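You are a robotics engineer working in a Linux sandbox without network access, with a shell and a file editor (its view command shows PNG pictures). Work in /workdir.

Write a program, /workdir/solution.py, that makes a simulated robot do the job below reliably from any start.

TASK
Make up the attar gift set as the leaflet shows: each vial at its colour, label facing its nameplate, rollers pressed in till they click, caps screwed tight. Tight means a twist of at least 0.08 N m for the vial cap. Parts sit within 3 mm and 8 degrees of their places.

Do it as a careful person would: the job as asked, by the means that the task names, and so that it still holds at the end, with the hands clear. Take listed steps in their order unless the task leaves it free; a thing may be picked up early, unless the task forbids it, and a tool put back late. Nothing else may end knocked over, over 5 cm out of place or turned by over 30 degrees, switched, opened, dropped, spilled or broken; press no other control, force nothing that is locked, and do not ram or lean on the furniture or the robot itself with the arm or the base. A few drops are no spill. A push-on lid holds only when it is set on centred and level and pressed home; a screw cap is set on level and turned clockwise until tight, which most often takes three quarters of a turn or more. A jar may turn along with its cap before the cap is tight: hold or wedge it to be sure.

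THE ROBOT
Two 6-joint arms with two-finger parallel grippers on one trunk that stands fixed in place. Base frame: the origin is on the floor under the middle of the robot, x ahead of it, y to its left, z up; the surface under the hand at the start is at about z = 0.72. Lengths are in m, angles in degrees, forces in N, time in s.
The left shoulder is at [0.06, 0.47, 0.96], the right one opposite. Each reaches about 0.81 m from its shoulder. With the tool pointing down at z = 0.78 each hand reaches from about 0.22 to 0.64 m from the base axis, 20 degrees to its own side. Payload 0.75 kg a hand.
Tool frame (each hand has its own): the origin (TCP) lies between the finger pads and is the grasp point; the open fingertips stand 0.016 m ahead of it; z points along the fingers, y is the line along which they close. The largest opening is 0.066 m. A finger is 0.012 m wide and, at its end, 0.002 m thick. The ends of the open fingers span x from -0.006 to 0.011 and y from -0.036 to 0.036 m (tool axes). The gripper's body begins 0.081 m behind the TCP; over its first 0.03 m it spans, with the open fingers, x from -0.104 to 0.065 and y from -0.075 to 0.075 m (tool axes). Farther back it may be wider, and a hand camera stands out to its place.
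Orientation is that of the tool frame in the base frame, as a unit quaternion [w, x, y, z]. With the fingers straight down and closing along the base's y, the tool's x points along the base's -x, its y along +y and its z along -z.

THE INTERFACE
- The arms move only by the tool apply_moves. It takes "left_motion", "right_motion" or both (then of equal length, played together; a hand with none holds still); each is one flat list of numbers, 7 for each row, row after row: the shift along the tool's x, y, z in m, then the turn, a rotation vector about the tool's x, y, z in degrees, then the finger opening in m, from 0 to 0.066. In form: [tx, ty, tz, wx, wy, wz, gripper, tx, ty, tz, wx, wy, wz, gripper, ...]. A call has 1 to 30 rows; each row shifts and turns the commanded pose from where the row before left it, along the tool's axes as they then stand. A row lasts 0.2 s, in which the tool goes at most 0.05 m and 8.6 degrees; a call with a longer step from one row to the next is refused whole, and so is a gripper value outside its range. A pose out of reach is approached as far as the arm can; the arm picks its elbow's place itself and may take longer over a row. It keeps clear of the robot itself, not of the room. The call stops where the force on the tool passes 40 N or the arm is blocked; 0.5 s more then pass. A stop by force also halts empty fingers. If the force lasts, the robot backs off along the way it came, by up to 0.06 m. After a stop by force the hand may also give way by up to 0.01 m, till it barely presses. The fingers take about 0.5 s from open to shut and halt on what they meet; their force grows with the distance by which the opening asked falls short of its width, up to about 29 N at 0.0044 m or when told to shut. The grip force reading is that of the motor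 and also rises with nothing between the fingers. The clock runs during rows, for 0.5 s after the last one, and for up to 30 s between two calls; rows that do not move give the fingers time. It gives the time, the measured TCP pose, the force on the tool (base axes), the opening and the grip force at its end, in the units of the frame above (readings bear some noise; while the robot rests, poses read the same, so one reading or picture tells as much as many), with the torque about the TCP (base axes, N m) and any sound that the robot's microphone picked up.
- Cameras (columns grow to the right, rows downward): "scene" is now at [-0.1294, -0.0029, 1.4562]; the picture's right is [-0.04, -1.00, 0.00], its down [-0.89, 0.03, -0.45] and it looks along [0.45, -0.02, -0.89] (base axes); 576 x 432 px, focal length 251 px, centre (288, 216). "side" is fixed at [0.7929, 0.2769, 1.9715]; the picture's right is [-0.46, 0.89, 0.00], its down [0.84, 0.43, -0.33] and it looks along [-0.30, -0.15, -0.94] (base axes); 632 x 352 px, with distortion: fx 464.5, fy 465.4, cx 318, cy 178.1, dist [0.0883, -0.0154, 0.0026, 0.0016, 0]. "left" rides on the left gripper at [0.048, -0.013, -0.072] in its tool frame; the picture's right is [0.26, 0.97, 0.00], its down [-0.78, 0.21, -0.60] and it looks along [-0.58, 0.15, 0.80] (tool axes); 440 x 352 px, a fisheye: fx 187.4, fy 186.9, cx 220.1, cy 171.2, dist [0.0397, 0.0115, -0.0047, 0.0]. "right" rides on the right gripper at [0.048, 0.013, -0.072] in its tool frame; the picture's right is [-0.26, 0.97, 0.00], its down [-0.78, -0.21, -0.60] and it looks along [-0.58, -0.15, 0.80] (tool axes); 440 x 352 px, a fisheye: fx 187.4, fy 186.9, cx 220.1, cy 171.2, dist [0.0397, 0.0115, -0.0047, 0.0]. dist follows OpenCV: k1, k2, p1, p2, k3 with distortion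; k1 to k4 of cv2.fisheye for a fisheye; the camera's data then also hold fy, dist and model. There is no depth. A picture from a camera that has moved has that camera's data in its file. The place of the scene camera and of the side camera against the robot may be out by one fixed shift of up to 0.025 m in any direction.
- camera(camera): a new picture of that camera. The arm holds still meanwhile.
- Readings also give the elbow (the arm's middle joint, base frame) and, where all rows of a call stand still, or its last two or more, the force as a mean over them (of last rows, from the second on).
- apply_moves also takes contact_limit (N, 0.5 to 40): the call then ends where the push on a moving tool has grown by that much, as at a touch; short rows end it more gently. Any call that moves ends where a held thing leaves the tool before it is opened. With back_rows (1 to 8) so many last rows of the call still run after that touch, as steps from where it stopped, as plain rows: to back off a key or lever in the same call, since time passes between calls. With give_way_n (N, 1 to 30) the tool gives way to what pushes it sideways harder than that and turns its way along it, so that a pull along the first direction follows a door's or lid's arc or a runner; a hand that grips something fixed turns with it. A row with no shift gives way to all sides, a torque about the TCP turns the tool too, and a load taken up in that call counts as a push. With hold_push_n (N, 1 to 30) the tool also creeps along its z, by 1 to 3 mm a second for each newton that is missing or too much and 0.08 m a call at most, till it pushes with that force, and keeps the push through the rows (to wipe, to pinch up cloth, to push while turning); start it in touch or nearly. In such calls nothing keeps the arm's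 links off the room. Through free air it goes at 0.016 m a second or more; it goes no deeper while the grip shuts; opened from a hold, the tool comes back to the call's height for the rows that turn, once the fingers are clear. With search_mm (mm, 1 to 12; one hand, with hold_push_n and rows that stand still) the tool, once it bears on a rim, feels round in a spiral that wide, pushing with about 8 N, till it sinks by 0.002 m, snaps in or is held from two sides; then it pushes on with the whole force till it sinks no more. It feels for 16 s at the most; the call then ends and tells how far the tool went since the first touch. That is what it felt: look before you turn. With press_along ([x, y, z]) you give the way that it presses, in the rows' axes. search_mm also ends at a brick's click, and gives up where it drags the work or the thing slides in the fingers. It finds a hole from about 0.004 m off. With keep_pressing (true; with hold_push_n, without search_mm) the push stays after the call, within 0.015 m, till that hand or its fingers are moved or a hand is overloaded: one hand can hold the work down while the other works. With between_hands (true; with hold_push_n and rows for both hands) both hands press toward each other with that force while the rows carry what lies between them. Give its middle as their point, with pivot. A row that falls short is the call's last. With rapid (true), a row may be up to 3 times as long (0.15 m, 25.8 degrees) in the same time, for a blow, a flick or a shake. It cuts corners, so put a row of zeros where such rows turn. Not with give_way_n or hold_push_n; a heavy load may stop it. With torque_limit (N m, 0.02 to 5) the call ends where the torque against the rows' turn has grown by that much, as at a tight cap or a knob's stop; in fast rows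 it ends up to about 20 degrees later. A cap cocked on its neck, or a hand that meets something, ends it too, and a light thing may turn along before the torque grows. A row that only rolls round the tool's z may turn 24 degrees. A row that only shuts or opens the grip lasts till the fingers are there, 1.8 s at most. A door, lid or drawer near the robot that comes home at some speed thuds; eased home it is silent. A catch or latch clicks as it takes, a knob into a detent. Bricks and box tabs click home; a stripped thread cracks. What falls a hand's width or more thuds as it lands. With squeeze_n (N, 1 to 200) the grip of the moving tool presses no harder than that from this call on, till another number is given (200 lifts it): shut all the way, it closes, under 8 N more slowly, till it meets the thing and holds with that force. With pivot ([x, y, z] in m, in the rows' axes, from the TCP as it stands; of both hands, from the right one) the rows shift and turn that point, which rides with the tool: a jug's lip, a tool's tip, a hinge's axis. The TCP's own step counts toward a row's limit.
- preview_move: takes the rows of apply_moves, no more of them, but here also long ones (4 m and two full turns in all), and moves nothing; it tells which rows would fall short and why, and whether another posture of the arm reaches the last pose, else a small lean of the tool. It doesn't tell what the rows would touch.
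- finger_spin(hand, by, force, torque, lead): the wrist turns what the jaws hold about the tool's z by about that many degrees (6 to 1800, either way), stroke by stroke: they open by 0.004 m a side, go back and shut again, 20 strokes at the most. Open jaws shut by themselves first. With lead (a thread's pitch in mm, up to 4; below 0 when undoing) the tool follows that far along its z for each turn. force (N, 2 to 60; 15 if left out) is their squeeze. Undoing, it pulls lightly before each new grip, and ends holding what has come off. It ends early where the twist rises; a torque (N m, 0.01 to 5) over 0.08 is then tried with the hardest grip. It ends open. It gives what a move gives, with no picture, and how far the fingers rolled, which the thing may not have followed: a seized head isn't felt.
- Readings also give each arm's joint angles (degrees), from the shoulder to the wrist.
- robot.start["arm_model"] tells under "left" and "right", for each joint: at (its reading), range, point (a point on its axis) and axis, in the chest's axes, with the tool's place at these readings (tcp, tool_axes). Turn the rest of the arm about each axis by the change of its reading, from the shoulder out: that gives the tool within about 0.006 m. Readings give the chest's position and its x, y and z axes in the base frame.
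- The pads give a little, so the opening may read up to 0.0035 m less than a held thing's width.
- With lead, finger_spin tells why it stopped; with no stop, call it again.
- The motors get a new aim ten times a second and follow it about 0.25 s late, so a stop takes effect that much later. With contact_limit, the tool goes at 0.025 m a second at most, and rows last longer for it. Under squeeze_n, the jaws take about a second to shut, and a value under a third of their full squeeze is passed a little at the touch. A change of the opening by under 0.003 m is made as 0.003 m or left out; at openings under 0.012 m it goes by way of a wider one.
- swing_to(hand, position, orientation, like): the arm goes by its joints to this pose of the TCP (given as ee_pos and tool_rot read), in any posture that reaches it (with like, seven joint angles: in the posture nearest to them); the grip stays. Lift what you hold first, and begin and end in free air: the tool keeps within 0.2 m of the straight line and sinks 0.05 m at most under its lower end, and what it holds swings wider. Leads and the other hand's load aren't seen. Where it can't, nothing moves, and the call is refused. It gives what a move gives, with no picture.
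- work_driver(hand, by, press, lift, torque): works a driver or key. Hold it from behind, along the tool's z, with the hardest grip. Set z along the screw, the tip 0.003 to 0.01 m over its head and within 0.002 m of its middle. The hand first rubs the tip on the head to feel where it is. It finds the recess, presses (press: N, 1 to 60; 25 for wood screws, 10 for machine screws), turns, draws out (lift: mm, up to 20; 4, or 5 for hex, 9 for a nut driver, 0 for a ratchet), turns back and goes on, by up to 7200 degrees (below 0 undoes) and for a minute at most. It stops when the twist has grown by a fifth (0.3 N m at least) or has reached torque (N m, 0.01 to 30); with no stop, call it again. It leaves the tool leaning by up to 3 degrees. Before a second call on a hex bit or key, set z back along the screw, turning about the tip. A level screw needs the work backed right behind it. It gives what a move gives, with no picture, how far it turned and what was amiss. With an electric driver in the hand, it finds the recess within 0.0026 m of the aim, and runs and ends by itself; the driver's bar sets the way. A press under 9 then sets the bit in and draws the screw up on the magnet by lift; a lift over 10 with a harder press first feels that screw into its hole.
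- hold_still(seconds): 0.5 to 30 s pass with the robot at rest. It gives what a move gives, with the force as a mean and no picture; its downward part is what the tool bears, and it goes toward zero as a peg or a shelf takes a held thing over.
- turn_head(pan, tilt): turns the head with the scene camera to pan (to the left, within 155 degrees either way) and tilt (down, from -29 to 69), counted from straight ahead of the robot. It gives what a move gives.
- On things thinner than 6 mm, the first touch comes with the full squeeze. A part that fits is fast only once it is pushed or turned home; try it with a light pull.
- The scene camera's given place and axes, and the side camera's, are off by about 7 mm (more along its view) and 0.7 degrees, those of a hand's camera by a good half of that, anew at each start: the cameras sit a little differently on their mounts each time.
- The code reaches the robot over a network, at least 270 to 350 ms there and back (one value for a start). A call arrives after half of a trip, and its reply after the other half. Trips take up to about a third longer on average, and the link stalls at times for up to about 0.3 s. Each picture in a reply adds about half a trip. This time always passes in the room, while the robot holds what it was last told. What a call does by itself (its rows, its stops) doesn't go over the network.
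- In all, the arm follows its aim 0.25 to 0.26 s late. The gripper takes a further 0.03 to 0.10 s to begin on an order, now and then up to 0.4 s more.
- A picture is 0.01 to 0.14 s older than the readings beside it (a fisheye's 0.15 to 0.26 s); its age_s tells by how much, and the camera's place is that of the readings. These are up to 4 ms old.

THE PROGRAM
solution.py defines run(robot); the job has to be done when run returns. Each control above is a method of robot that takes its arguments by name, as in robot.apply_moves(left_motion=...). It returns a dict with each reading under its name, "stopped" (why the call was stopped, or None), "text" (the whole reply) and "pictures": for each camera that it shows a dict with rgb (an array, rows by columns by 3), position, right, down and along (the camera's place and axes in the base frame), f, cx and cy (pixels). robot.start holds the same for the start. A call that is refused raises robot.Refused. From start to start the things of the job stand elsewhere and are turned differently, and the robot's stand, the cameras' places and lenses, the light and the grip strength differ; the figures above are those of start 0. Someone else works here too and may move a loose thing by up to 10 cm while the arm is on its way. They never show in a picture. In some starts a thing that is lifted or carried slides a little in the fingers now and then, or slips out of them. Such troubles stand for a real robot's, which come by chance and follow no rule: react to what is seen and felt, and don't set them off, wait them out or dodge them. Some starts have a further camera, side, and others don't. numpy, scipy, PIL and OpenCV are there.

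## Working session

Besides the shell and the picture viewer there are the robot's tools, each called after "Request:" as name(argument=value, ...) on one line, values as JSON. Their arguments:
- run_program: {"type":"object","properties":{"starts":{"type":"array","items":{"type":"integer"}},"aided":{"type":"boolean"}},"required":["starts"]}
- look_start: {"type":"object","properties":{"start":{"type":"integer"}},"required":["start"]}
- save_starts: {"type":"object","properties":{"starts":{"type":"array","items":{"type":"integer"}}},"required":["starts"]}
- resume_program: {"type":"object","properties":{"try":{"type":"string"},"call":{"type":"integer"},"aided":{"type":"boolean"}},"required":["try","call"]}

Start 0 reads:
t: 0.0
left_ee_pos: [0.4249, 0.3484, 1.0007]
left_tool_rot: [-0.008, 0.0, 1.0, 0.003]
left_contact_force: [-0.1, 0.4, 0.1]
left_wrist_torque: [-0.03, -0.03, -0.01]
left_opening: 0.066
left_finger_force: 0.1
left_joint angles: [18.4, 6.4, 0.0, 93.5, 0.0, 81.1, 18.3]
left_elbow: [0.1469, 0.441, 1.2519]
right_ee_pos: [0.348, -0.0491, 0.9683]
right_tool_rot: [-0.005, -0.002, 1.0, -0.008]
right_contact_force: [-0.1, -0.4, -0.3]
right_wrist_torque: [0.0, -0.01, 0.02]
right_opening: 0.066
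right_finger_force: 0.0
right_joint angles: [55.6, 33.1, 0.0, 58.9, 0.0, 89.1, 55.4]
right_elbow: [0.1811, -0.2933, 1.1791]
chest position: [0.0, 0.0, 0.9598]
chest axes: [[1.0, 0.0004, 0.0], [-0.0004, 1.0, 0.0], [0.0, 0.0, 1.0]]
head pan, tilt: [-2.1, 63.3]
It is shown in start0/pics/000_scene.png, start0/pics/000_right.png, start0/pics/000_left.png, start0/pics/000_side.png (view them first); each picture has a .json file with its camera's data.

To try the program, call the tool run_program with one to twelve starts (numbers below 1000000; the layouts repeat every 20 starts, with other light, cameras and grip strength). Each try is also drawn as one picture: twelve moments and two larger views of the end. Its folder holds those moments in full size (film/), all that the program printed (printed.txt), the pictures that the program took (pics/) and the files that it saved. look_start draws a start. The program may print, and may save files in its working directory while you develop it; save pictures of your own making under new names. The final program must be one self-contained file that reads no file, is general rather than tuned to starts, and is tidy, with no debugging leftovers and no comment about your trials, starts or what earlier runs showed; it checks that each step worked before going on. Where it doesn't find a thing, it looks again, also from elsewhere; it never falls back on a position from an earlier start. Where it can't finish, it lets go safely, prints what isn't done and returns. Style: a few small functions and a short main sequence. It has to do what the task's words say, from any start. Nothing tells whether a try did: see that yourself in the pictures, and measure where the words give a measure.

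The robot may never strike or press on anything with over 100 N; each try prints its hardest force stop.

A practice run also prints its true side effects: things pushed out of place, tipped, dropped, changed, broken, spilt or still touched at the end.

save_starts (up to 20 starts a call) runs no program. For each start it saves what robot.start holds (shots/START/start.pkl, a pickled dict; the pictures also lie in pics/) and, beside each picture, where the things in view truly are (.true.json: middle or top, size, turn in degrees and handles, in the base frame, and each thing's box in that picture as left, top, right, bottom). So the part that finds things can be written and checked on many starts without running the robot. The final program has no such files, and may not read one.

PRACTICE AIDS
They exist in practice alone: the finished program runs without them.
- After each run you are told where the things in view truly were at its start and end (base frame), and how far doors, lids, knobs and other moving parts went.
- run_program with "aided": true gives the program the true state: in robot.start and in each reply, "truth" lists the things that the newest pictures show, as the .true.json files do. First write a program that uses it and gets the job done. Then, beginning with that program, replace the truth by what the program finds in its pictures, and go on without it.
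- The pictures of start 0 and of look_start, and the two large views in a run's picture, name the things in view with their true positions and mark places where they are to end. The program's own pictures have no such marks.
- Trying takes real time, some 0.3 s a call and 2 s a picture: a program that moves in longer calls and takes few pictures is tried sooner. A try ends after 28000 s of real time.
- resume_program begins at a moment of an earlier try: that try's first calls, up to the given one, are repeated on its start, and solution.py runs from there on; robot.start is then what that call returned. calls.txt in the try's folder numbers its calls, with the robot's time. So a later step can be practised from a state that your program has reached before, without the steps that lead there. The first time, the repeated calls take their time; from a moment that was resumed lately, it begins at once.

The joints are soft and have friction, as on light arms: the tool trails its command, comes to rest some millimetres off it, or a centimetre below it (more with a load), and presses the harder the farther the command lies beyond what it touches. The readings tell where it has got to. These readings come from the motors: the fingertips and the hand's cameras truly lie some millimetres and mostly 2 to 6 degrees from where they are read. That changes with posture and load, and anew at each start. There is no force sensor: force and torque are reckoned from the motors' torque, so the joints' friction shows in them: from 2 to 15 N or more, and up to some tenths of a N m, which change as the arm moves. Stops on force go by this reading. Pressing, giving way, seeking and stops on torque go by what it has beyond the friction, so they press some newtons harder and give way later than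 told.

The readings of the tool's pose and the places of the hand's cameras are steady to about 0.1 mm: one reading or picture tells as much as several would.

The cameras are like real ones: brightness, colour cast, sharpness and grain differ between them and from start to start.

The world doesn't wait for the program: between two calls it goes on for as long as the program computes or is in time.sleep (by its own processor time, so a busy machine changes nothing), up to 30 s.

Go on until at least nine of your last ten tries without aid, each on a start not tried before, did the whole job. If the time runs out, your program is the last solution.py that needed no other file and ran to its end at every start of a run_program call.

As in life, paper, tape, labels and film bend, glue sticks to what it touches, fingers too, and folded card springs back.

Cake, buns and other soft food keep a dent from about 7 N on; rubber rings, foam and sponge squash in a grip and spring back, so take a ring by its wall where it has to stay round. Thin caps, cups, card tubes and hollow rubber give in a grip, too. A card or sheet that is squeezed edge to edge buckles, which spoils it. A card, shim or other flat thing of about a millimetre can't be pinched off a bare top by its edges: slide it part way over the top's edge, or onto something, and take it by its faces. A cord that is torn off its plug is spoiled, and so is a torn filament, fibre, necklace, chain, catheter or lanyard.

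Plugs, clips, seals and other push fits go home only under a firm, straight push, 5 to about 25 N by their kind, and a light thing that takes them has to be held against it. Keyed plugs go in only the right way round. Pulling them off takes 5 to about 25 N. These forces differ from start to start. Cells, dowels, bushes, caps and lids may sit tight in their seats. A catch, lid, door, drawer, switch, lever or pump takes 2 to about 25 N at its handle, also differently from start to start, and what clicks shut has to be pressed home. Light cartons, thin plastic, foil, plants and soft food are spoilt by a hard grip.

```bash
cd /workdir; ls -laR . | head -50; cat start0/pics/*.json; nproc; free -g; python3 -V; python3 -c "import cv2, scipy, numpy; print(cv2.__version__, scipy.__version__, numpy.__version__)"; pip list 2>/dev/null
```

```text
.:
total 16
drwxr-xr-x  4 agent agent 4096 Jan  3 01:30 .
drwxr-xr-x 22 root  root  4096 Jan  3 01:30 ..
drwxr-xr-x  2 agent agent 4096 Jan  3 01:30 pics
drwxr-xr-x  3 agent agent 4096 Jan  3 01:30 start0

./pics:
total 8
drwxr-xr-x 2 agent agent 4096 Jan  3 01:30 .
drwxr-xr-x 4 agent agent 4096 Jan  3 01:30 ..

./start0:
total 12
drwxr-xr-x 3 agent agent 4096 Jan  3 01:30 .
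drwxr-xr-x 4 agent agent 4096 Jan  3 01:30 ..
drwxr-xr-x 2 agent agent 4096 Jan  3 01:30 pics

./start0/pics:
total 1164
drwxr-xr-x 2 agent agent   4096 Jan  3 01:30 .
drwxr-xr-x 3 agent agent   4096 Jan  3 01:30 ..
-rw-r--r-- 1 agent agent    270 Jan  1  1970 000_left.json
-rw-r--r-- 1 agent agent 233179 Jan  1  1970 000_left.png
-rw-r--r-- 1 agent agent    273 Jan  1  1970 000_right.json
-rw-r--r-- 1 agent agent 217303 Jan  1  1970 000_right.png
-rw-r--r-- 1 agent agent    201 Jan  1  1970 000_scene.json
-rw-r--r-- 1 agent agent 387370 Jan  1  1970 000_scene.png
-rw-r--r-- 1 agent agent    276 Jan  1  1970 000_side.json
-rw-r--r-- 1 agent agent 319918 Jan  1  1970 000_side.png
{"position": [0.3775, 0.3352, 1.0728], "right": [-0.2547, 0.967, 0.0082], "down": [0.7849, 0.2018, 0.5858], "along": [0.5648, 0.1556, -0.8104], "f": 187.4, "cx": 220.1, "cy": 171.2, "fy": 186.9, "dist": [0.0397, 0.0115, -0.0047, 0.0], "model": "fisheye", "age_s": 0.227}{"position": [0.3004, -0.0345, 1.0399], "right": [0.2531, 0.9673, -0.0176], "down": [0.782, -0.1939, 0.5924], "along": [0.5697, -0.1636, -0.8055], "f": 187.4, "cx": 220.1, "cy": 171.2, "fy": 186.9, "dist": [0.0397, 0.0115, -0.0047, 0.0], "model": "fisheye", "age_s": 0.218}{"position": [-0.1294, -0.0029, 1.4562], "right": [-0.0363, -0.9993, 0.0], "down": [-0.8928, 0.0325, -0.4492], "along": [0.4489, -0.0163, -0.8934], "f": 250.6, "cx": 288.0, "cy": 216.0, "age_s": 0.027}{"position": [0.7929, 0.2769, 1.9715], "right": [-0.4593, 0.8883, 0.0], "down": [0.8378, 0.4332, -0.3324], "along": [-0.2953, -0.1527, -0.9431], "f": 464.5, "cx": 318.0, "cy": 178.1, "fy": 465.4, "dist": [0.0883, -0.0154, 0.0026, 0.0016, 0], "model": "radial", "age_s": 0.043}2
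               total        used        free      shared  buff/cache   available
Mem:               3           0           3           0           0           3
Swap:              0           0           0
Python 3.13.15
4.12.0 1.16.1 2.3.5
```

View /workdir/start0/pics/000_scene.png

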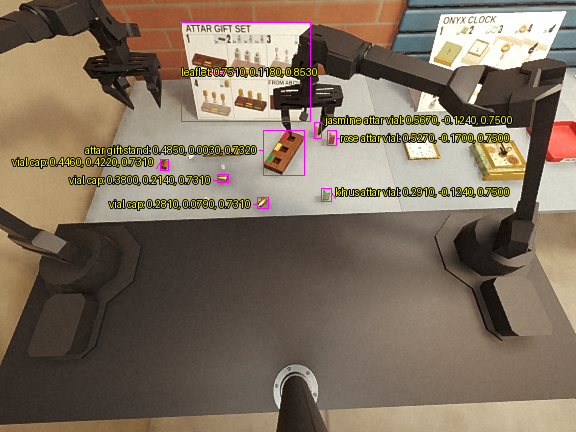

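View /workdir/start0/pics/000_right.png

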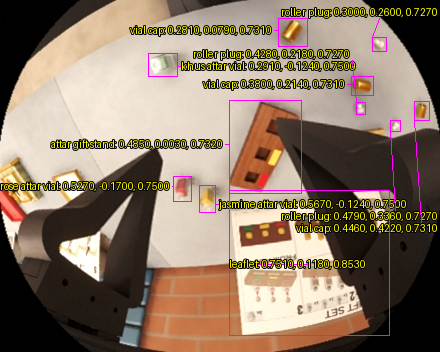

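View /workdir/start0/pics/000_left.png

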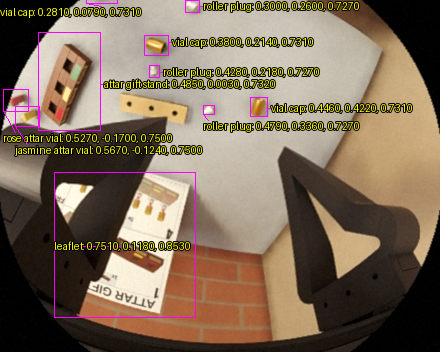

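View /workdir/start0/pics/000_side.png

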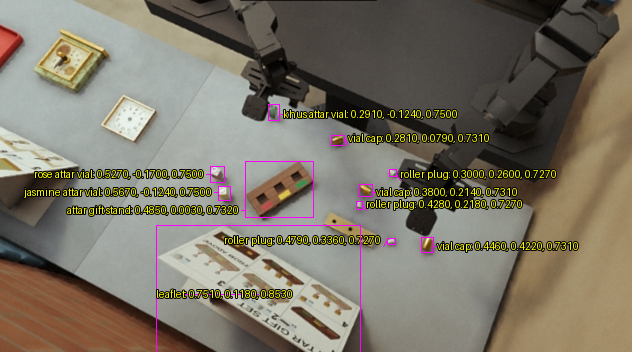

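Request:
save_starts(starts=[0,1,2,3,4,5,6,7,8,9,10,11,12,13,14,15,16,17,18,19])

```text
shots/0: start.pkl, pics/000_scene.true.json, pics/000_right.true.json, pics/000_left.true.json, pics/000_side.true.json
shots/1: start.pkl, pics/000_scene.true.json, pics/000_right.true.json, pics/000_left.true.json, pics/000_side.true.json
shots/2: start.pkl, pics/000_scene.true.json, pics/000_right.true.json, pics/000_left.true.json, pics/000_side.true.json
shots/3: start.pkl, pics/000_scene.true.json, pics/000_right.true.json, pics/000_left.true.json, pics/000_side.true.json
shots/4: start.pkl, pics/000_scene.true.json, pics/000_right.true.json, pics/000_left.true.json, pics/000_side.true.json
shots/5: start.pkl, pics/000_scene.true.json, pics/000_right.true.json, pics/000_left.true.json, pics/000_side.true.json
shots/6: start.pkl, pics/000_scene.true.json, pics/000_right.true.json, pics/000_left.true.json, pics/000_side.true.json
shots/7: start.pkl, pics/000_scene.true.json, pics/000_right.true.json, pics/000_left.true.json, pics/000_side.true.json
shots/8: start.pkl, pics/000_scene.true.json, pics/000_right.true.json, pics/000_left.true.json, pics/000_side.true.json
shots/9: start.pkl, pics/000_scene.true.json, pics/000_right.true.json, pics/000_left.true.json, pics/000_side.true.json
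shots/10: start.pkl, pics/000_scene.true.json, pics/000_right.true.json, pics/000_left.true.json, pics/000_side.true.json
shots/11: start.pkl, pics/000_scene.true.json, pics/000_right.true.json, pics/000_left.true.json, pics/000_side.true.json
shots/12: start.pkl, pics/000_scene.true.json, pics/000_right.true.json, pics/000_left.true.json, pics/000_side.true.json
shots/13: start.pkl, pics/000_scene.true.json, pics/000_right.true.json, pics/000_left.true.json, pics/000_side.true.json
shots/14: start.pkl, pics/000_scene.true.json, pics/000_right.true.json, pics/000_left.true.json, pics/000_side.true.json
shots/15: start.pkl, pics/000_scene.true.json, pics/000_right.true.json, pics/000_left.true.json, pics/000_side.true.json
shots/16: start.pkl, pics/000_scene.true.json, pics/000_right.true.json, pics/000_left.true.json, pics/000_side.true.json
shots/17: start.pkl, pics/000_scene.true.json, pics/000_right.true.json, pics/000_left.true.json, pics/000_side.true.json
shots/18: start.pkl, pics/000_scene.true.json, pics/000_right.true.json, pics/000_left.true.json, pics/000_side.true.json
shots/19: start.pkl, pics/000_scene.true.json, pics/000_right.true.json, pics/000_left.true.json, pics/000_side.true.json
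```

```bash
cd /workdir; ls shots/0 shots/0/pics; cat shots/0/pics/000_side.true.json; echo; cat shots/0/pics/000_left.true.json; python3 -c "
import pickle
s=pickle.load(open('shots/0/start.pkl','rb'))
for k,v in s.items():
    if k=='pictures':
        for c,p in v.items(): print(c,{a:(b if a!='rgb' else b.shape) for a,b in p.items()})
    else: print(k,':',v)
"
```

```text
shots/0:
pics
start.pkl

shots/0/pics:
000_left.json
000_left.png
000_left.true.json
000_right.json
000_right.png
000_right.true.json
000_scene.json
000_scene.png
000_scene.true.json
000_side.json
000_side.png
000_side.true.json
{"time_s": 0.0, "things": [{"name": "attar gift stand", "centre": [0.485, 0.003, 0.732], "size": [0.176, 0.072, 0.024], "yaw": 151.0, "tilt": 0, "foot_top_z": [0.72, 0.744], "box": [245, 161, 313, 217]}, {"name": "rose attar vial", "centre": [0.527, -0.17, 0.75], "size": [0.024, 0.024, 0.06], "yaw": 91.0, "tilt": 0, "foot_top_z": [0.72, 0.78], "box": [210, 166, 224, 182]}, {"name": "jasmine attar vial", "centre": [0.567, -0.124, 0.75], "size": [0.024, 0.024, 0.06], "yaw": 30.0, "tilt": 0, "foot_top_z": [0.72, 0.78], "box": [218, 186, 230, 200]}, {"name": "khus attar vial", "centre": [0.291, -0.124, 0.75], "size": [0.024, 0.024, 0.06], "yaw": -87.0, "tilt": 0, "foot_top_z": [0.72, 0.78], "box": [268, 104, 279, 120]}, {"name": "roller plug", "centre": [0.428, 0.218, 0.727], "size": [0.014, 0.014, 0.021], "yaw": -162.0, "tilt": 90, "foot_top_z": [0.72, 0.734], "box": [356, 201, 362, 209]}, {"name": "vial cap", "centre": [0.281, 0.079, 0.731], "size": [0.023, 0.023, 0.03], "yaw": 138.0, "tilt": 90, "foot_top_z": [0.72, 0.743], "box": [331, 135, 344, 145]}, {"name": "roller plug", "centre": [0.479, 0.336, 0.727], "size": [0.014, 0.014, 0.021], "yaw": -47.0, "tilt": 90, "foot_top_z":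 [0.72, 0.734], "box": [387, 238, 395, 244]}, {"name": "vial cap", "centre": [0.38, 0.214, 0.731], "size": [0.023, 0.023, 0.03], "yaw": 80.0, "tilt": 90, "foot_top_z": [0.72, 0.743], "box": [359, 184, 372, 196]}, {"name": "roller plug", "centre": [0.3, 0.26, 0.727], "size": [0.014, 0.014, 0.021], "yaw": -111.0, "tilt": 90, "foot_top_z": [0.72, 0.734], "box": [389, 169, 396, 176]}, {"name": "vial cap", "centre": [0.446, 0.422, 0.731], "size": [0.023, 0.023, 0.03], "yaw": -178.0, "tilt": 90, "foot_top_z": [0.72, 0.743], "box": [421, 237, 433, 252]}, {"name": "leaflet", "centre": [0.751, 0.118, 0.853], "size": [0.42, 0.193, 0.265], "yaw": -94.0, "tilt": 0, "foot_top_z": [0.72, 0.985], "box": [156, 225, 360, 359]}]}
{"time_s": 0.0, "things": [{"name": "attar gift stand", "centre": [0.485, 0.003, 0.732], "size": [0.176, 0.072, 0.024], "yaw": 151.0, "tilt": 0, "foot_top_z": [0.72, 0.744], "box": [38, 32, 100, 130]}, {"name": "rose attar vial", "centre": [0.527, -0.17, 0.75], "size": [0.024, 0.024, 0.06], "yaw": 91.0, "tilt": 0, "foot_top_z": [0.72, 0.78], "box": [3, 89, 28, 111]}, {"name": "jasmine attar vial", "centre": [0.567, -0.124, 0.75], "size": [0.024, 0.024, 0.06], "yaw": 30.0, "tilt": 0, "foot_top_z": [0.72, 0.78], "box": [15, 106, 39, 126]}, {"name": "khus attar vial", "centre": [0.291, -0.124, 0.75], "size": [0.024, 0.024, 0.06], "yaw": -87.0, "tilt": 0, "foot_top_z": [0.72, 0.78]}, {"name": "roller plug", "centre": [0.428, 0.218, 0.727], "size": [0.014, 0.014, 0.021], "yaw": -162.0, "tilt": 90, "foot_top_z": [0.72, 0.734], "box": [149, 65, 159, 77]}, {"name": "vial cap", "centre": [0.281, 0.079, 0.731], "size": [0.023, 0.023, 0.03], "yaw": 138.0, "tilt": 90, "foot_top_z": [0.72, 0.743], "box": [86, -25, 117, 3]}, {"name": "roller plug", "centre": [0.479, 0.336, 0.727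], "size": [0.014, 0.014, 0.021], "yaw": -47.0, "tilt": 90, "foot_top_z": [0.72, 0.734], "box": [203, 105, 214, 114]}, {"name": "vial cap", "centre": [0.38, 0.214, 0.731], "size": [0.023, 0.023, 0.03], "yaw": 80.0, "tilt": 90, "foot_top_z": [0.72, 0.743], "box": [144, 35, 168, 55]}, {"name": "roller plug", "centre": [0.3, 0.26, 0.727], "size": [0.014, 0.014, 0.021], "yaw": -111.0, "tilt": 90, "foot_top_z": [0.72, 0.734], "box": [185, 0, 199, 12]}, {"name": "vial cap", "centre": [0.446, 0.422, 0.731], "size": [0.023, 0.023, 0.03], "yaw": -178.0, "tilt": 90, "foot_top_z": [0.72, 0.743], "box": [250, 97, 267, 116]}, {"name": "leaflet", "centre": [0.751, 0.118, 0.853], "size": [0.42, 0.193, 0.265], "yaw": -94.0, "tilt": 0, "foot_top_z": [0.72, 0.985], "box": [54, 172, 195, 317]}]}stopped : None
text : t: 0.0
left_ee_pos: [0.4249, 0.3484, 1.0007]
left_tool_rot: [-0.008, 0.0, 1.0, 0.003]
left_contact_force: [-0.1, 0.4, 0.1]
left_wrist_torque: [-0.03, -0.03, -0.01]
left_opening: 0.066
left_finger_force: 0.1
left_joint angles: [18.4, 6.4, 0.0, 93.5, 0.0, 81.1, 18.3]
left_elbow: [0.1469, 0.441, 1.2519]
right_ee_pos: [0.348, -0.0491, 0.9683]
right_tool_rot: [-0.005, -0.002, 1.0, -0.008]
right_contact_force: [-0.1, -0.4, -0.3]
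right_wrist_torque: [0.0, -0.01, 0.02]
right_opening: 0.066
right_finger_force: 0.0
right_joint angles: [55.6, 33.1, 0.0, 58.9, 0.0, 89.1, 55.4]
right_elbow: [0.1811, -0.2933, 1.1791]
chest position: [0.0, 0.0, 0.9598]
chest axes: [[1.0, 0.0004, 0.0], [-0.0004, 1.0, 0.0], [0.0, 0.0, 1.0]]
head pan, tilt: [-2.1, 63.3]
t : 0.0
left_ee_pos : [0.4249, 0.3484, 1.0007]
left_tool_rot : [-0.008, 0.0, 1.0, 0.003]
left_contact_force : [-0.1, 0.4, 0.1]
left_wrist_torque : [-0.03, -0.03, -0.01]
left_opening : 0.066
left_finger_force : 0.1
left_joint angles : [18.4, 6.4, 0.0, 93.5, 0.0, 81.1, 18.3]
left_elbow : [0.1469, 0.441, 1.2519]
right_ee_pos : [0.348, -0.0491, 0.9683]
right_tool_rot : [-0.005, -0.002, 1.0, -0.008]
right_contact_force : [-0.1, -0.4, -0.3]
right_wrist_torque : [0.0, -0.01, 0.02]
right_opening : 0.066
right_finger_force : 0.0
right_joint angles : [55.6, 33.1, 0.0, 58.9, 0.0, 89.1, 55.4]
right_elbow : [0.1811, -0.2933, 1.1791]
chest position : [0.0, 0.0, 0.9598]
chest axes : [[1.0, 0.0004, 0.0], [-0.0004, 1.0, 0.0], [0.0, 0.0, 1.0]]
head pan, tilt : [-2.1, 63.3]
scene {'position': array([-0.1294, -0.0029,  1.4562]), 'right': array([-0.0363, -0.9993,  0.    ]), 'down': array([-0.8928,  0.0325, -0.4492]), 'along': array([ 0.4489, -0.0163, -0.8934]), 'f': 250.6, 'cx': 288.0, 'cy': 216.0, 'age_s': 0.027, 'rgb': (432, 576, 3)}
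right {'position': array([ 0.3004, -0.0345,  1.0399]), 'right': array([ 0.2531,  0.9673, -0.0176]), 'down': array([ 0.782 , -0.1939,  0.5924]), 'along': array([ 0.5697, -0.1636, -0.8055]), 'f': 187.4, 'cx': 220.1, 'cy': 171.2, 'fy': 186.9, 'dist': array([ 0.0397,  0.0115, -0.0047,  0.    ]), 'model': 'fisheye', 'age_s': 0.218, 'rgb': (352, 440, 3)}
left {'position': array([0.3775, 0.3352, 1.0728]), 'right': array([-0.2547,  0.967 ,  0.0082]), 'down': array([0.7849, 0.2018, 0.5858]), 'along': array([ 0.5648,  0.1556, -0.8104]), 'f': 187.4, 'cx': 220.1, 'cy': 171.2, 'fy': 186.9, 'dist': array([ 0.0397,  0.0115, -0.0047,  0.    ]), 'model': 'fisheye', 'age_s': 0.227, 'rgb': (352, 440, 3)}
side {'position': array([0.7929, 0.2769, 1.9715]), 'right': array([-0.4593,  0.8883,  0.    ]), 'down': array([ 0.8378,  0.4332, -0.3324]), 'along': array([-0.2953, -0.1527, -0.9431]), 'f': 464.5, 'cx': 318.0, 'cy': 178.1, 'fy': 465.4, 'dist': array([ 0.0883, -0.0154,  0.0026,  0.0016,  0.    ]), 'model': 'radial', 'age_s': 0.043, 'rgb': (352, 632, 3)}
arm_model : {'left': {'at': [18.43, 6.36, 0.01, 93.46, 0.04, 81.13, 18.34], 'range': [[-175.0, 175.0], [-104.0, 70.0], [0.0, 0.0], [2.0, 178.0], [-175.0, 175.0], [-105.0, 126.0], [-175.0, 175.0]], 'point': [[0.06, 0.47, -0.048], [0.06, 0.47, 0.0], [0.06, 0.47, 0.0], [0.1477, 0.4408, 0.2916], [0.3346, 0.3785, 0.2575], [0.4281, 0.3474, 0.2404], [0.4265, 0.3478, 0.1357]], 'axis': [[0.0, 0.0, -1.0], [0.3161, 0.9487, 0.0], [0.0, 0.0, 0.0], [0.3161, 0.9487, 0.0], [-0.9348, 0.3115, 0.1705], [0.316, 0.9488, -0.0007], [0.0159, -0.0046, 0.9999]], 'slides': [False, False, False, False, False, False, False], 'tcp': [0.425, 0.3483, 0.0407], 'tool_axes': [[-0.9999, 0.0005, 0.0151], [0.0006, 1.0, 0.0046], [-0.0151, 0.0046, -0.9999]]}, 'right': {'at': [55.63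, 33.13, 0.0, 58.89, -0.02, 89.06, 55.37], 'range': [[-175.0, 175.0], [-104.0, 70.0], [0.0, 0.0], [2.0, 178.0], [-175.0, 175.0], [-105.0, 126.0], [-175.0, 175.0]], 'point': [[0.06, -0.47, -0.0481], [0.06, -0.47, 0.0], [0.06, -0.47, 0.0], [0.1807, -0.2935, 0.2187], [0.2936, -0.1285, 0.2116], [0.35, -0.046, 0.2081], [0.3489, -0.0477, 0.1034]], 'axis': [[0.0, 0.0, 1.0], [-0.8254, 0.5646, 0.0], [0.0, 0.0, 0.0], [-0.8254, 0.5646, 0.0], [0.5642, 0.8249, -0.0352], [-0.8254, 0.5645, -0.0004], [-0.0104, -0.0158, -0.9998]], 'slides': [False, False, False, False, False, False, False], 'tcp': [0.348, -0.0492, 0.0084], 'tool_axes': [[-0.9999, -0.0036, 0.0096], [-0.0037, 0.9999, -0.0158], [-0.0096, -0.0158, -0.9998]]}}
```

```bash
cd /workdir; cat > show_truth.py <<'E'
import json,glob,pickle
for s in range(20):
    th={}
    for f in sorted(glob.glob(f'shots/{s}/pics/*.true.json')):
        for t in json.load(open(f))['things']:
            th[(t['name'],tuple(t['centre']))]=t
    st=pickle.load(open(f'shots/{s}/start.pkl','rb'))
    print('---',s,list(st['pictures']),st['left_ee_pos'],st['right_ee_pos'],st['head pan, tilt'], st['chest position'],st['arm_model']['left']['point'][0],st['arm_model']['right']['point'][0])
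    for k in sorted(th):
        t=th[k]; print('  ',t['name'],t['centre'],t['size'],t['yaw'],t['tilt'],t['foot_top_z'], {a:b for a,b in t.items() if a not in('name','centre','size','yaw','tilt','foot_top_z','box')} or '')
E
python3 show_truth.py
```

```text
--- 0 ['scene', 'right', 'left', 'side'] [0.4249, 0.3484, 1.0007] [0.348, -0.0491, 0.9683] [-2.1, 63.3] [0.0, 0.0, 0.9598] [0.06, 0.47, -0.048] [0.06, -0.47, -0.0481]
   attar gift stand [0.485, 0.003, 0.732] [0.176, 0.072, 0.024] 151.0 0 [0.72, 0.744] 
   jasmine attar vial [0.567, -0.124, 0.75] [0.024, 0.024, 0.06] 30.0 0 [0.72, 0.78] 
   khus attar vial [0.291, -0.124, 0.75] [0.024, 0.024, 0.06] -87.0 0 [0.72, 0.78] 
   leaflet [0.751, 0.118, 0.853] [0.42, 0.193, 0.265] -94.0 0 [0.72, 0.985] 
   roller plug [0.3, 0.26, 0.727] [0.014, 0.014, 0.021] -111.0 90 [0.72, 0.734] 
   roller plug [0.428, 0.218, 0.727] [0.014, 0.014, 0.021] -162.0 90 [0.72, 0.734] 
   roller plug [0.479, 0.336, 0.727] [0.014, 0.014, 0.021] -47.0 90 [0.72, 0.734] 
   rose attar vial [0.527, -0.17, 0.75] [0.024, 0.024, 0.06] 91.0 0 [0.72, 0.78] 
   vial cap [0.281, 0.079, 0.731] [0.023, 0.023, 0.03] 138.0 90 [0.72, 0.743] 
   vial cap [0.38, 0.214, 0.731] [0.023, 0.023, 0.03] 80.0 90 [0.72, 0.743] 
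   vial cap [0.446, 0.422, 0.731] [0.023, 0.023, 0.03] -178.0 90 [0.72, 0.743] 
--- 1 ['scene', 'right', 'left', 'side'] [0.3712, 0.1889, 0.9894] [0.3274, -0.1289, 0.9958] [4.6, 43.2] [0.0001, 0.0, 0.9601] [0.06, 0.47, -0.048] [0.06, -0.47, -0.0481]
   attar gift stand [0.475, 0.044, 0.732] [0.176, 0.072, 0.024] -45.0 0 [0.72, 0.744] 
   jasmine attar vial [0.462, -0.224, 0.75] [0.024, 0.024, 0.06] -19.0 0 [0.72, 0.78] 
   khus attar vial [0.478, -0.174, 0.75] [0.024, 0.024, 0.06] 129.0 0 [0.72, 0.78] 
   roller plug [0.372, 0.171, 0.727] [0.014, 0.014, 0.021] 130.0 90 [0.72, 0.734] 
   rose attar vial [0.51, -0.096, 0.75] [0.024, 0.024, 0.06] -142.0 0 [0.72, 0.78] 
   vial cap [0.272, 0.041, 0.731] [0.023, 0.023, 0.03] 58.0 90 [0.72, 0.743] 
   vial cap [0.306, 0.203, 0.731] [0.023, 0.023, 0.03] 168.0 90 [0.72, 0.743] 
   vial cap [0.368, 0.337, 0.731] [0.023, 0.023, 0.03] 107.0 90 [0.72, 0.743] Traceback (most recent call last):
  File "/workdir/show_truth.py", line 8, in <module>
    print('---',s,list(st['pictures']),st['left_ee_pos'],st['right_ee_pos'],st['head pan, tilt'], st['chest position'],st['arm_model']['left']['point'][0],st['arm_model']['right']['point'][0])
                                                                            ~~^^^^^^^^^^^^^^^^^^
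KeyError: 'head pan, tilt'
```

```bash
cd /workdir; sed -i "s/st\['head pan, tilt'\]/st.get('head pan, tilt')/" show_truth.py; python3 show_truth.py | cut -c1-150 | sed 's/\[0.0[0-9]*, 0.0[0-9]*, 0.0[0-9]*\]//' | tail -n +13
```

```text
--- 1 ['scene', 'right', 'left', 'side'] [0.3712, 0.1889, 0.9894] [0.3274, -0.1289, 0.9958] [4.6, 43.2] [0.0001, 0.0, 0.9601] [0.06, 0.47, -0.048] [0.
   attar gift stand [0.475, 0.044, 0.732] [0.176, 0.072, 0.024] -45.0 0 [0.72, 0.744] 
   jasmine attar vial [0.462, -0.224, 0.75]  -19.0 0 [0.72, 0.78] 
   khus attar vial [0.478, -0.174, 0.75]  129.0 0 [0.72, 0.78] 
   roller plug [0.372, 0.171, 0.727]  130.0 90 [0.72, 0.734] 
   rose attar vial [0.51, -0.096, 0.75]  -142.0 0 [0.72, 0.78] 
   vial cap [0.272, 0.041, 0.731]  58.0 90 [0.72, 0.743] 
   vial cap [0.306, 0.203, 0.731]  168.0 90 [0.72, 0.743] 
   vial cap [0.368, 0.337, 0.731]  107.0 90 [0.72, 0.743] 
--- 2 ['scene', 'right', 'left', 'side'] [0.3611, 0.2099, 1.0517] [0.2787, -0.0721, 1.034] None [0.0001, -0.0002, 0.9601] [0.06, 0.47, -0.0481] [0.06,
   attar gift stand [0.515, -0.023, 0.732] [0.176, 0.072, 0.024] 20.0 0 [0.72, 0.744] 
   jasmine attar vial [0.541, -0.142, 0.75]  -63.0 0 [0.72, 0.78] 
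   khus attar vial [0.334, -0.106, 0.75]  146.0 0 [0.72, 0.78] 
   roller plug [0.33, -0.003, 0.727]  86.0 90 [0.72, 0.734] 
   roller plug [0.494, 0.246, 0.727]  146.0 90 [0.72, 0.734] 
   roller plug [0.515, 0.103, 0.727]  74.0 90 [0.72, 0.734] 
   rose attar vial [0.613, -0.146, 0.75]  -65.0 0 [0.72, 0.78] 
   vial cap [0.37, 0.142, 0.731]  70.0 90 [0.72, 0.743] 
   vial cap [0.38, 0.089, 0.731]  -49.0 90 [0.72, 0.743] 
   vial cap [0.412, 0.213, 0.731]  -153.0 90 [0.72, 0.743] 
--- 3 ['scene', 'right', 'left', 'side'] [0.3738, 0.3934, 1.0292] [0.3859, -0.6237, 0.9236] [23.9, 56.0] [-0.0001, -0.0001, 0.9601] [0.06, 0.47, -0.04
   attar gift stand [0.47, 0.03, 0.732] [0.176, 0.072, 0.024] 16.0 0 [0.72, 0.744] 
   hour hand [0.432, -0.74, 0.765]  -90.0 0 [0.761, 0.769] 
   jasmine attar vial [0.495, -0.101, 0.75]  66.0 0 [0.72, 0.78] 
   khus attar vial [0.416, -0.165, 0.75]  -28.0 0 [0.72, 0.78] 
   knurled dome nut [0.42, -0.74, 0.784]  -90.0 0 [0.778, 0.79] 
   knurled ring nut [0.42, -0.74, 0.757]  -90.0 0 [0.753, 0.76] 
   minute hand [0.44, -0.74, 0.774]  -90.0 0 [0.77, 0.778] 
   onyx clock case [0.414, -0.74, 0.752] [0.152, 0.152, 0.064] -90.0 0 [0.72, 0.784] 
   roller plug [0.348, 0.274, 0.727]  137.0 90 [0.72, 0.734] 
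   roller plug [0.455, 0.365, 0.727]  -12.0 90 [0.72, 0.734] 
   roller plug [0.467, 0.265, 0.727]  134.0 90 [0.72, 0.734] 
   rose attar vial [0.435, -0.089, 0.75]  -83.0 0 [0.72, 0.78] 
   stained dial [0.42, -0.74, 0.757] [0.11, 0.11, 0.014] -90.0 0 [0.75, 0.764] 
   vial cap [0.326, 0.075, 0.731]  -139.0 90 [0.72, 0.743] 
   vial cap [0.327, 0.204, 0.731]  90.0 90 [0.72, 0.743] 
   vial cap [0.4, 0.196, 0.731]  109.0 90 [0.72, 0.743] 
--- 4 ['scene', 'right', 'left', 'side'] [0.3503, 0.2267, 0.973] [0.2837, -0.0513, 1.0572] [-11.0, 61.6] [-0.0002, -0.0, 0.96] [0.06, 0.47, -0.048] [0
   attar gift stand [0.418, 0.071, 0.732] [0.176, 0.072, 0.024] 106.0 0 [0.72, 0.744] 
   jasmine attar vial [0.521, -0.228, 0.75]  -134.0 0 [0.72, 0.78] 
   khus attar vial [0.426, -0.205, 0.75]  -69.0 0 [0.72, 0.78] 
   roller plug [0.266, 0.145, 0.727]  78.0 90 [0.72, 0.734] 
   roller plug [0.579, 0.233, 0.727]  65.0 90 [0.72, 0.734] 
   roller plug [0.613, 0.187, 0.727]  75.0 90 [0.72, 0.734] 
   rose attar vial [0.495, -0.154, 0.75]  -127.0 0 [0.72, 0.78] 
   vial cap [0.288, 0.205, 0.731]  -103.0 90 [0.72, 0.743] 
   vial cap [0.379, 0.225, 0.731]  -125.0 90 [0.72, 0.743] 
   vial cap [0.56, 0.116, 0.731]  -116.0 90 [0.72, 0.743] 
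--- 5 ['scene', 'right', 'left', 'side'] [0.3732, 0.2428, 0.9879] [0.4531, -0.7116, 0.9285] [-7.9, 56.7] [0.0, 0.0001, 0.96] [0.06, 0.47, -0.048] [0.0
   attar gift stand [0.519, 0.009, 0.732] [0.176, 0.072, 0.024] 95.0 0 [0.72, 0.744] 
   hour hand [0.482, -0.69, 0.765]  -90.0 0 [0.761, 0.769] 
   jasmine attar vial [0.563, -0.15, 0.75]  93.0 0 [0.72, 0.78] 
   khus attar vial [0.369, -0.1, 0.75]  -34.0 0 [0.72, 0.78] 
   knurled dome nut [0.47, -0.69, 0.784]  -90.0 0 [0.778, 0.79] 
   knurled ring nut [0.47, -0.69, 0.757]  -90.0 0 [0.753, 0.76] 
   minute hand [0.49, -0.69, 0.774]  -90.0 0 [0.77, 0.778] 
   onyx clock case [0.464, -0.69, 0.752] [0.152, 0.152, 0.064] -90.0 0 [0.72, 0.784] 
   roller plug [0.307, 0.32, 0.727]  -55.0 90 [0.72, 0.734] 
   roller plug [0.523, 0.26, 0.727]  -174.0 90 [0.719, 0.736] 
   roller plug [0.604, 0.164, 0.727]  -30.0 90 [0.72, 0.734] 
   rose attar vial [0.502, -0.22, 0.75]  -153.0 0 [0.72, 0.78] 
   stained dial [0.47, -0.69, 0.757] [0.11, 0.11, 0.014] -90.0 0 [0.75, 0.764] 
   vial cap [0.457, 0.342, 0.731]  -31.0 90 [0.72, 0.743] 
   vial cap [0.468, 0.265, 0.731]  64.0 90 [0.72, 0.743] 
   vial cap [0.6, 0.399, 0.731]  126.0 90 [0.72, 0.743] 
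--- 6 ['scene', 'right', 'left', 'side'] [0.3362, 0.1069, 1.0235] [0.3781, -0.1743, 1.0007] [-9.6, 49.1] [0.0, 0.0001, 0.96] [0.06, 0.47, -0.048] [0.0
   attar gift stand [0.504, -0.091, 0.732] [0.176, 0.072, 0.024] -27.0 0 [0.72, 0.744] 
   jasmine attar vial [0.589, -0.197, 0.75]  29.0 0 [0.72, 0.78] 
   khus attar vial [0.305, -0.122, 0.75]  -130.0 0 [0.72, 0.78] 
   leaflet [0.749, -0.07, 0.853] [0.42, 0.193, 0.265] -99.0 0 [0.72, 0.985] 
   new dial [0.49, -0.49, 0.727] [0.11, 0.11, 0.014] -90.0 0 [0.72, 0.734] 
   roller plug [0.336, 0.087, 0.727]  -84.0 90 [0.72, 0.734] 
   roller plug [0.385, 0.208, 0.727]  -104.0 90 [0.72, 0.734] 
   roller plug [0.544, 0.008, 0.727]  31.0 90 [0.72, 0.734] 
   rose attar vial [0.519, -0.312, 0.75]  -47.0 0 [0.72, 0.78] 
   vial cap [0.341, 0.142, 0.731]  -57.0 90 [0.72, 0.743] 
   vial cap [0.415, 0.153, 0.731]  71.0 90 [0.72, 0.743] 
   vial cap [0.422, 0.278, 0.731]  176.0 90 [0.72, 0.743] 
--- 7 ['scene', 'right', 'left', 'side'] [0.324, 0.141, 1.0541] [0.2689, -0.1045, 1.0638] [4.1, 57.9] [0.0002, 0.0002, 0.9601] [0.06, 0.47, -0.0481] [
   attar gift stand [0.403, -0.008, 0.732] [0.176, 0.072, 0.024] -180.0 0 [0.72, 0.744] 
   jasmine attar vial [0.384, -0.173, 0.75]  -121.0 0 [0.72, 0.78] 
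   khus attar vial [0.26, -0.127, 0.75]  -56.0 0 [0.72, 0.78] 
   roller plug [0.282, -0.001, 0.727]  -122.0 90 [0.72, 0.734] 
   roller plug [0.517, 0.098, 0.727]  145.0 90 [0.72, 0.734] 
   roller plug [0.602, 0.213, 0.727]  -107.0 90 [0.72, 0.734] 
   rose attar vial [0.477, -0.293, 0.75]  173.0 0 [0.72, 0.78] 
   vial cap [0.321, 0.139, 0.731]  136.0 90 [0.72, 0.743] 
   vial cap [0.342, 0.284, 0.731]  -42.0 90 [0.72, 0.743] 
   vial cap [0.357, 0.078, 0.731]  -29.0 90 [0.72, 0.743] 
--- 8 ['scene', 'right', 'left', 'side'] [0.4585, 0.285, 0.9815] [0.3509, -0.0333, 1.0117] [-3.7, 62.3] [-0.0001, 0.0, 0.9599] [0.06, 0.47, -0.048] [0
   attar gift stand [0.482, 0.092, 0.732] [0.176, 0.072, 0.024] -104.0 0 [0.72, 0.744] 
   jasmine attar vial [0.484, -0.076, 0.75]  -167.0 0 [0.72, 0.78] 
   khus attar vial [0.325, -0.122, 0.75]  -46.0 0 [0.72, 0.78] 
   leaflet [0.727, 0.089, 0.853] [0.42, 0.193, 0.265] -92.0 0 [0.72, 0.985] 
   roller plug [0.247, 0.059, 0.727]  176.0 90 [0.72, 0.734] 
   roller plug [0.294, -0.01, 0.727]  -164.0 90 [0.72, 0.734] 
   roller plug [0.391, 0.355, 0.727]  -90.0 90 [0.72, 0.734] 
   rose attar vial [0.436, -0.184, 0.75]  -104.0 0 [0.72, 0.78] 
   vial cap [0.235, 0.126, 0.731]  -178.0 90 [0.72, 0.743] 
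   vial cap [0.314, 0.247, 0.731]  72.0 90 [0.72, 0.743] 
   vial cap [0.326, 0.135, 0.731]  -42.0 90 [0.72, 0.743] 
--- 9 ['scene', 'right', 'left', 'side'] [0.3279, 0.1306, 0.9922] [0.2768, -0.0808, 1.0539] [10.2, 65.4] [0.0, -0.0003, 0.9599] [0.06, 0.47, -0.0481] 
   attar gift stand [0.489, 0.013, 0.732] [0.176, 0.072, 0.024] -86.0 0 [0.72, 0.744] 
   jasmine attar vial [0.511, -0.17, 0.75]  -44.0 0 [0.72, 0.78] 
   khus attar vial [0.309, -0.157, 0.75]  -20.0 0 [0.72, 0.78] 
   roller plug [0.28, -0.045, 0.727]  39.0 90 [0.72, 0.734] 
   roller plug [0.395, 0.138, 0.727]  102.0 90 [0.72, 0.734] 
   roller plug [0.415, 0.22, 0.727]  -123.0 90 [0.72, 0.734] 
   rose attar vial [0.417, -0.181, 0.75]  142.0 0 [0.72, 0.78] 
   vial cap [0.257, 0.138, 0.731]  104.0 90 [0.72, 0.743] 
   vial cap [0.367, 0.057, 0.731]  4.0 90 [0.72, 0.743] 
   vial cap [0.4, 0.317, 0.731]  41.0 90 [0.72, 0.743] 
--- 10 ['scene', 'right', 'left', 'side'] [0.3806, 0.1706, 0.9778] [0.3304, -0.1232, 1.0276] [19.1, 60.2] [-0.0001, -0.0, 0.9601] [0.06, 0.47, -0.0481
   attar gift stand [0.54, -0.06, 0.732] [0.176, 0.072, 0.024] 81.0 0 [0.72, 0.744] 
   jasmine attar vial [0.475, -0.19, 0.75]  -48.0 0 [0.72, 0.78] 
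   khus attar vial [0.459, -0.086, 0.75]  -53.0 0 [0.72, 0.78] 
   leaflet [0.767, 0.114, 0.853] [0.42, 0.193, 0.265] -94.0 0 [0.72, 0.985] 
   roller plug [0.299, 0.292, 0.727]  50.0 90 [0.72, 0.734] 
   roller plug [0.408, 0.138, 0.727]  -16.0 90 [0.72, 0.734] 
   roller plug [0.464, 0.145, 0.727]  -158.0 90 [0.72, 0.734] 
   rose attar vial [0.412, -0.18, 0.75]  143.0 0 [0.72, 0.78] 
   vial cap [0.282, 0.013, 0.731]  -89.0 90 [0.72, 0.743] 
   vial cap [0.363, 0.212, 0.731]  -74.0 90 [0.72, 0.743] 
   vial cap [0.427, 0.362, 0.731]  -95.0 90 [0.72, 0.743] 
--- 11 ['scene', 'right', 'left', 'side'] [0.4605, 0.3257, 0.9874] [0.3393, -0.0934, 1.0225] None [0.0001, -0.0001, 0.9599] [0.06, 0.47, -0.0481] [0.0
   attar gift stand [0.459, 0.023, 0.732] [0.176, 0.072, 0.024] 139.0 0 [0.72, 0.744] 
   jasmine attar vial [0.524, -0.311, 0.75]  30.0 0 [0.72, 0.78] 
   khus attar vial [0.403, -0.157, 0.75]  -52.0 0 [0.72, 0.78] 
   leaflet [0.795, 0.102, 0.853] [0.42, 0.193, 0.265] -89.0 0 [0.72, 0.985] 
   roller plug [0.31, 0.184, 0.727]  -55.0 90 [0.72, 0.734] 
   roller plug [0.312, 0.299, 0.727]  95.0 90 [0.72, 0.734] 
   roller plug [0.377, 0.211, 0.727]  -24.0 90 [0.72, 0.734] 
   rose attar vial [0.354, -0.336, 0.75]  138.0 0 [0.72, 0.78] 
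   vial cap [0.278, 0.105, 0.731]  -17.0 90 [0.72, 0.743] 
   vial cap [0.326, 0.253, 0.731]  179.0 90 [0.72, 0.743] 
   vial cap [0.329, 0.105, 0.731]  104.0 90 [0.72, 0.743] 
--- 12 ['scene', 'right', 'left', 'side'] [0.3138, 0.162, 1.0526] [0.3326, -0.1148, 1.0434] [2.9, 52.8] [-0.0, 0.0001, 0.96] [0.06, 0.47, -0.048] [0.0
   attar gift stand [0.503, 0.042, 0.732] [0.176, 0.072, 0.024] 12.0 0 [0.72, 0.744] 
   jasmine attar vial [0.496, -0.193, 0.75]  43.0 0 [0.72, 0.78] 
   khus attar vial [0.49, -0.141, 0.75]  99.0 0 [0.72, 0.78] 
   roller plug [0.267, 0.223, 0.727]  15.0 90 [0.72, 0.734] 
   roller plug [0.361, -0.073, 0.727]  -90.0 90 [0.72, 0.734] 
   roller plug [0.487, 0.346, 0.727]  135.0 90 [0.72, 0.734] 
   rose attar vial [0.454, -0.263, 0.75]  -41.0 0 [0.72, 0.78] 
   vial cap [0.308, 0.089, 0.731]  110.0 90 [0.72, 0.743] 
   vial cap [0.328, 0.177, 0.731]  -16.0 90 [0.72, 0.743] 
   vial cap [0.342, 0.301, 0.731]  118.0 90 [0.72, 0.743] 
--- 13 ['scene', 'right', 'left', 'side'] [0.4749, 0.3645, 0.9723] [0.2783, -0.0744, 1.0453] [1.3, 49.7] [0.0001, 0.0001, 0.9599] [0.06, 0.47, -0.048]
   attar gift stand [0.413, 0.0, 0.732] [0.176, 0.072, 0.024] -167.0 0 [0.72, 0.744] 
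   jasmine attar vial [0.545, -0.209, 0.75]  0.0 0 [0.72, 0.78] 
   khus attar vial [0.35, -0.098, 0.75]  -162.0 0 [0.72, 0.78] 
   roller plug [0.321, 0.17, 0.727]  69.0 90 [0.72, 0.734] 
   roller plug [0.392, 0.365, 0.727]  28.0 90 [0.72, 0.734] 
   roller plug [0.433, 0.116, 0.727]  94.0 90 [0.72, 0.734] 
   rose attar vial [0.36, -0.269, 0.75]  7.0 0 [0.72, 0.78] 
   vial cap [0.275, 0.068, 0.731]  -84.0 90 [0.72, 0.743] 
   vial cap [0.325, 0.276, 0.731]  131.0 90 [0.72, 0.743] 
   vial cap [0.383, 0.106, 0.731]  -161.0 90 [0.72, 0.743] 
--- 14 ['scene', 'right', 'left', 'side'] [0.3649, 0.202, 0.9898] [0.3385, -0.097, 0.9698] None [-0.0, -0.0001, 0.9602] [0.06, 0.47, -0.0481] [0.06, -
   attar gift stand [0.387, 0.004, 0.732] [0.176, 0.072, 0.024] 127.0 0 [0.72, 0.744] 
   jasmine attar vial [0.343, -0.163, 0.75]  -25.0 0 [0.72, 0.78] 
   khus attar vial [0.35, -0.258, 0.75]  105.0 0 [0.72, 0.78] 
   roller plug [0.303, 0.159, 0.727]  158.0 90 [0.72, 0.734] 
   roller plug [0.552, 0.26, 0.727]  147.0 90 [0.72, 0.734] 
   roller plug [0.629, 0.086, 0.727]  4.0 90 [0.72, 0.734] 
   rose attar vial [0.469, -0.292, 0.75]  138.0 0 [0.72, 0.78] 
   vial cap [0.326, 0.232, 0.731]  -71.0 90 [0.72, 0.743] 
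   vial cap [0.365, 0.173, 0.731]  11.0 90 [0.72, 0.743] 
   vial cap [0.431, 0.14, 0.731]  -178.0 90 [0.72, 0.743] 
--- 15 ['scene', 'right', 'left', 'side'] [0.3356, 0.1088, 1.0226] [0.3771, -0.1774, 1.005] None [0.0, 0.0, 0.9599] [0.06, 0.47, -0.048] [0.06, -0.47,
   attar gift stand [0.435, -0.016, 0.732] [0.176, 0.072, 0.024] -107.0 0 [0.72, 0.744] 
   jasmine attar vial [0.567, -0.165, 0.75]  180.0 0 [0.72, 0.78] 
   khus attar vial [0.343, -0.15, 0.75]  -39.0 0 [0.72, 0.78] 
   new dial [0.54, -0.44, 0.727] [0.11, 0.11, 0.014] -90.0 0 [0.72, 0.734] 
   roller plug [0.537, 0.164, 0.727]  57.0 90 [0.72, 0.734] 
   roller plug [0.561, 0.089, 0.727]  19.0 90 [0.72, 0.734] 
   roller plug [0.572, -0.038, 0.727]  -50.0 90 [0.72, 0.734] 
   rose attar vial [0.406, -0.178, 0.75]  78.0 0 [0.72, 0.78] 
   vial cap [0.372, 0.346, 0.731]  -3.0 90 [0.72, 0.743] 
   vial cap [0.374, 0.176, 0.731]  -53.0 90 [0.72, 0.743] 
   vial cap [0.465, 0.327, 0.731]  -81.0 90 [0.72, 0.743] 
--- 16 ['scene', 'right', 'left', 'side'] [0.3732, 0.1857, 0.9803] [0.3337, -0.1125, 0.9934] None [0.0, 0.0, 0.96] [0.06, 0.47, -0.0481] [0.06, -0.47,
   attar gift stand [0.447, 0.012, 0.732] [0.176, 0.072, 0.024] -91.0 0 [0.72, 0.744] 
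   jasmine attar vial [0.558, -0.109, 0.75]  -43.0 0 [0.72, 0.78] 
   khus attar vial [0.431, -0.141, 0.75]  34.0 0 [0.72, 0.78] 
   leaflet [0.717, 0.007, 0.853] [0.42, 0.193, 0.265] -89.0 0 [0.72, 0.985] 
   roller plug [0.37, -0.059, 0.727]  133.0 90 [0.72, 0.734] 
   roller plug [0.524, 0.056, 0.727]  137.0 90 [0.72, 0.734] 
   roller plug [0.606, 0.377, 0.727]  158.0 90 [0.72, 0.734] 
   rose attar vial [0.481, -0.28, 0.75]  -7.0 0 [0.72, 0.78] 
   vial cap [0.338, 0.062, 0.731]  37.0 90 [0.72, 0.743] 
   vial cap [0.421, 0.152, 0.731]  148.0 90 [0.72, 0.743] 
   vial cap [0.436, 0.306, 0.731]  31.0 90 [0.72, 0.743] 
--- 17 ['scene', 'right', 'left', 'side'] [0.396, 0.2941, 1.0629] [0.3492, -0.0491, 1.0216] None [-0.0002, 0.0, 0.96] [0.06, 0.47, -0.048] [0.06, -0.4
   attar gift stand [0.47, -0.026, 0.732] [0.176, 0.072, 0.024] -1.0 0 [0.72, 0.744] 
   jasmine attar vial [0.601, -0.16, 0.75]  -107.0 0 [0.72, 0.78] 
   khus attar vial [0.308, -0.116, 0.75]  76.0 0 [0.72, 0.78] 
   roller plug [0.335, 0.303, 0.727]  19.0 90 [0.72, 0.734] 
   roller plug [0.462, 0.28, 0.727]  106.0 90 [0.72, 0.734] 
   roller plug [0.502, 0.304, 0.727]  64.0 90 [0.72, 0.734] 
   rose attar vial [0.562, -0.288, 0.75]  98.0 0 [0.72, 0.78] 
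   vial cap [0.357, 0.257, 0.731]  111.0 90 [0.72, 0.743] 
   vial cap [0.411, 0.192, 0.731]  72.0 90 [0.72, 0.743] 
   vial cap [0.491, 0.154, 0.731]  74.0 90 [0.72, 0.743] 
--- 18 ['scene', 'right', 'left', 'side'] [0.3365, 0.2485, 1.0244] [0.2809, -0.0619, 1.0245] None [0.0001, 0.0002, 0.9601] [0.06, 0.47, -0.0481] [0.06
   attar gift stand [0.518, 0.026, 0.732] [0.176, 0.072, 0.024] -17.0 0 [0.72, 0.744] 
   jasmine attar vial [0.512, -0.179, 0.75]  -121.0 0 [0.72, 0.78] 
   khus attar vial [0.434, -0.071, 0.75]  -127.0 0 [0.72, 0.78] 
   roller plug [0.352, 0.222, 0.727]  -127.0 90 [0.72, 0.734] 
   roller plug [0.386, 0.141, 0.727]  53.0 90 [0.72, 0.734] 
   roller plug [0.392, 0.2, 0.727]  152.0 90 [0.72, 0.734] 
   rose attar vial [0.377, -0.265, 0.75]  137.0 0 [0.72, 0.78] 
   vial cap [0.344, 0.171, 0.731]  100.0 90 [0.72, 0.743] 
   vial cap [0.4, 0.349, 0.731]  62.0 90 [0.72, 0.743] 
   vial cap [0.618, 0.17, 0.731]  144.0 90 [0.72, 0.743] 
--- 19 ['scene', 'right', 'left', 'side'] [0.4176, 0.2145, 0.9699] [0.2819, -0.0526, 0.9568] [3.2, 49.4] [-0.0001, -0.0, 0.9598] [0.06, 0.47, -0.0481]
   attar gift stand [0.418, -0.053, 0.732] [0.176, 0.072, 0.024] 172.0 0 [0.72, 0.744] 
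   jasmine attar vial [0.585, -0.068, 0.75]  -6.0 0 [0.72, 0.78] 
   khus attar vial [0.302, -0.146, 0.75]  120.0 0 [0.72, 0.78] 
   leaflet [0.756, -0.009, 0.853] [0.42, 0.193, 0.265] -95.0 0 [0.72, 0.985] 
   roller plug [0.281, 0.174, 0.727]  -141.0 90 [0.72, 0.734] 
   roller plug [0.441, 0.055, 0.727]  -49.0 90 [0.72, 0.734] 
   roller plug [0.564, 0.308, 0.727]  -165.0 90 [0.72, 0.734] 
   rose attar vial [0.384, -0.253, 0.75]  -148.0 0 [0.72, 0.78] 
   vial cap [0.395, 0.112, 0.731]  -23.0 90 [0.72, 0.743] 
   vial cap [0.395, 0.202, 0.731]  172.0 90 [0.72, 0.743] 
   vial cap [0.411, 0.268, 0.731]  -87.0 90 [0.72, 0.743] 
```

```bash
cd /workdir; mkdir -p v; cat > mont.py <<'E'
import pickle, cv2, numpy as np, sys
def st(s): return pickle.load(open(f'shots/{s}/start.pkl','rb'))
s=st(0)
im=s['pictures']['scene']['rgb'][:,:,::-1]
cv2.imwrite('v/a.png',cv2.resize(im[10:220,150:350],None,fx=5,fy=5,interpolation=cv2.INTER_CUBIC))
im=s['pictures']['left']['rgb'][:,:,::-1]
cv2.imwrite('v/b.png',cv2.resize(im[::-1,::-1],None,fx=3,fy=3,interpolation=cv2.INTER_CUBIC))
im=s['pictures']['right']['rgb'][:,:,::-1]
cv2.imwrite('v/c.png',cv2.resize(im[::-1,::-1],None,fx=3,fy=3,interpolation=cv2.INTER_CUBIC))
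E
python3 mont.py
```

```text
(no output)
```

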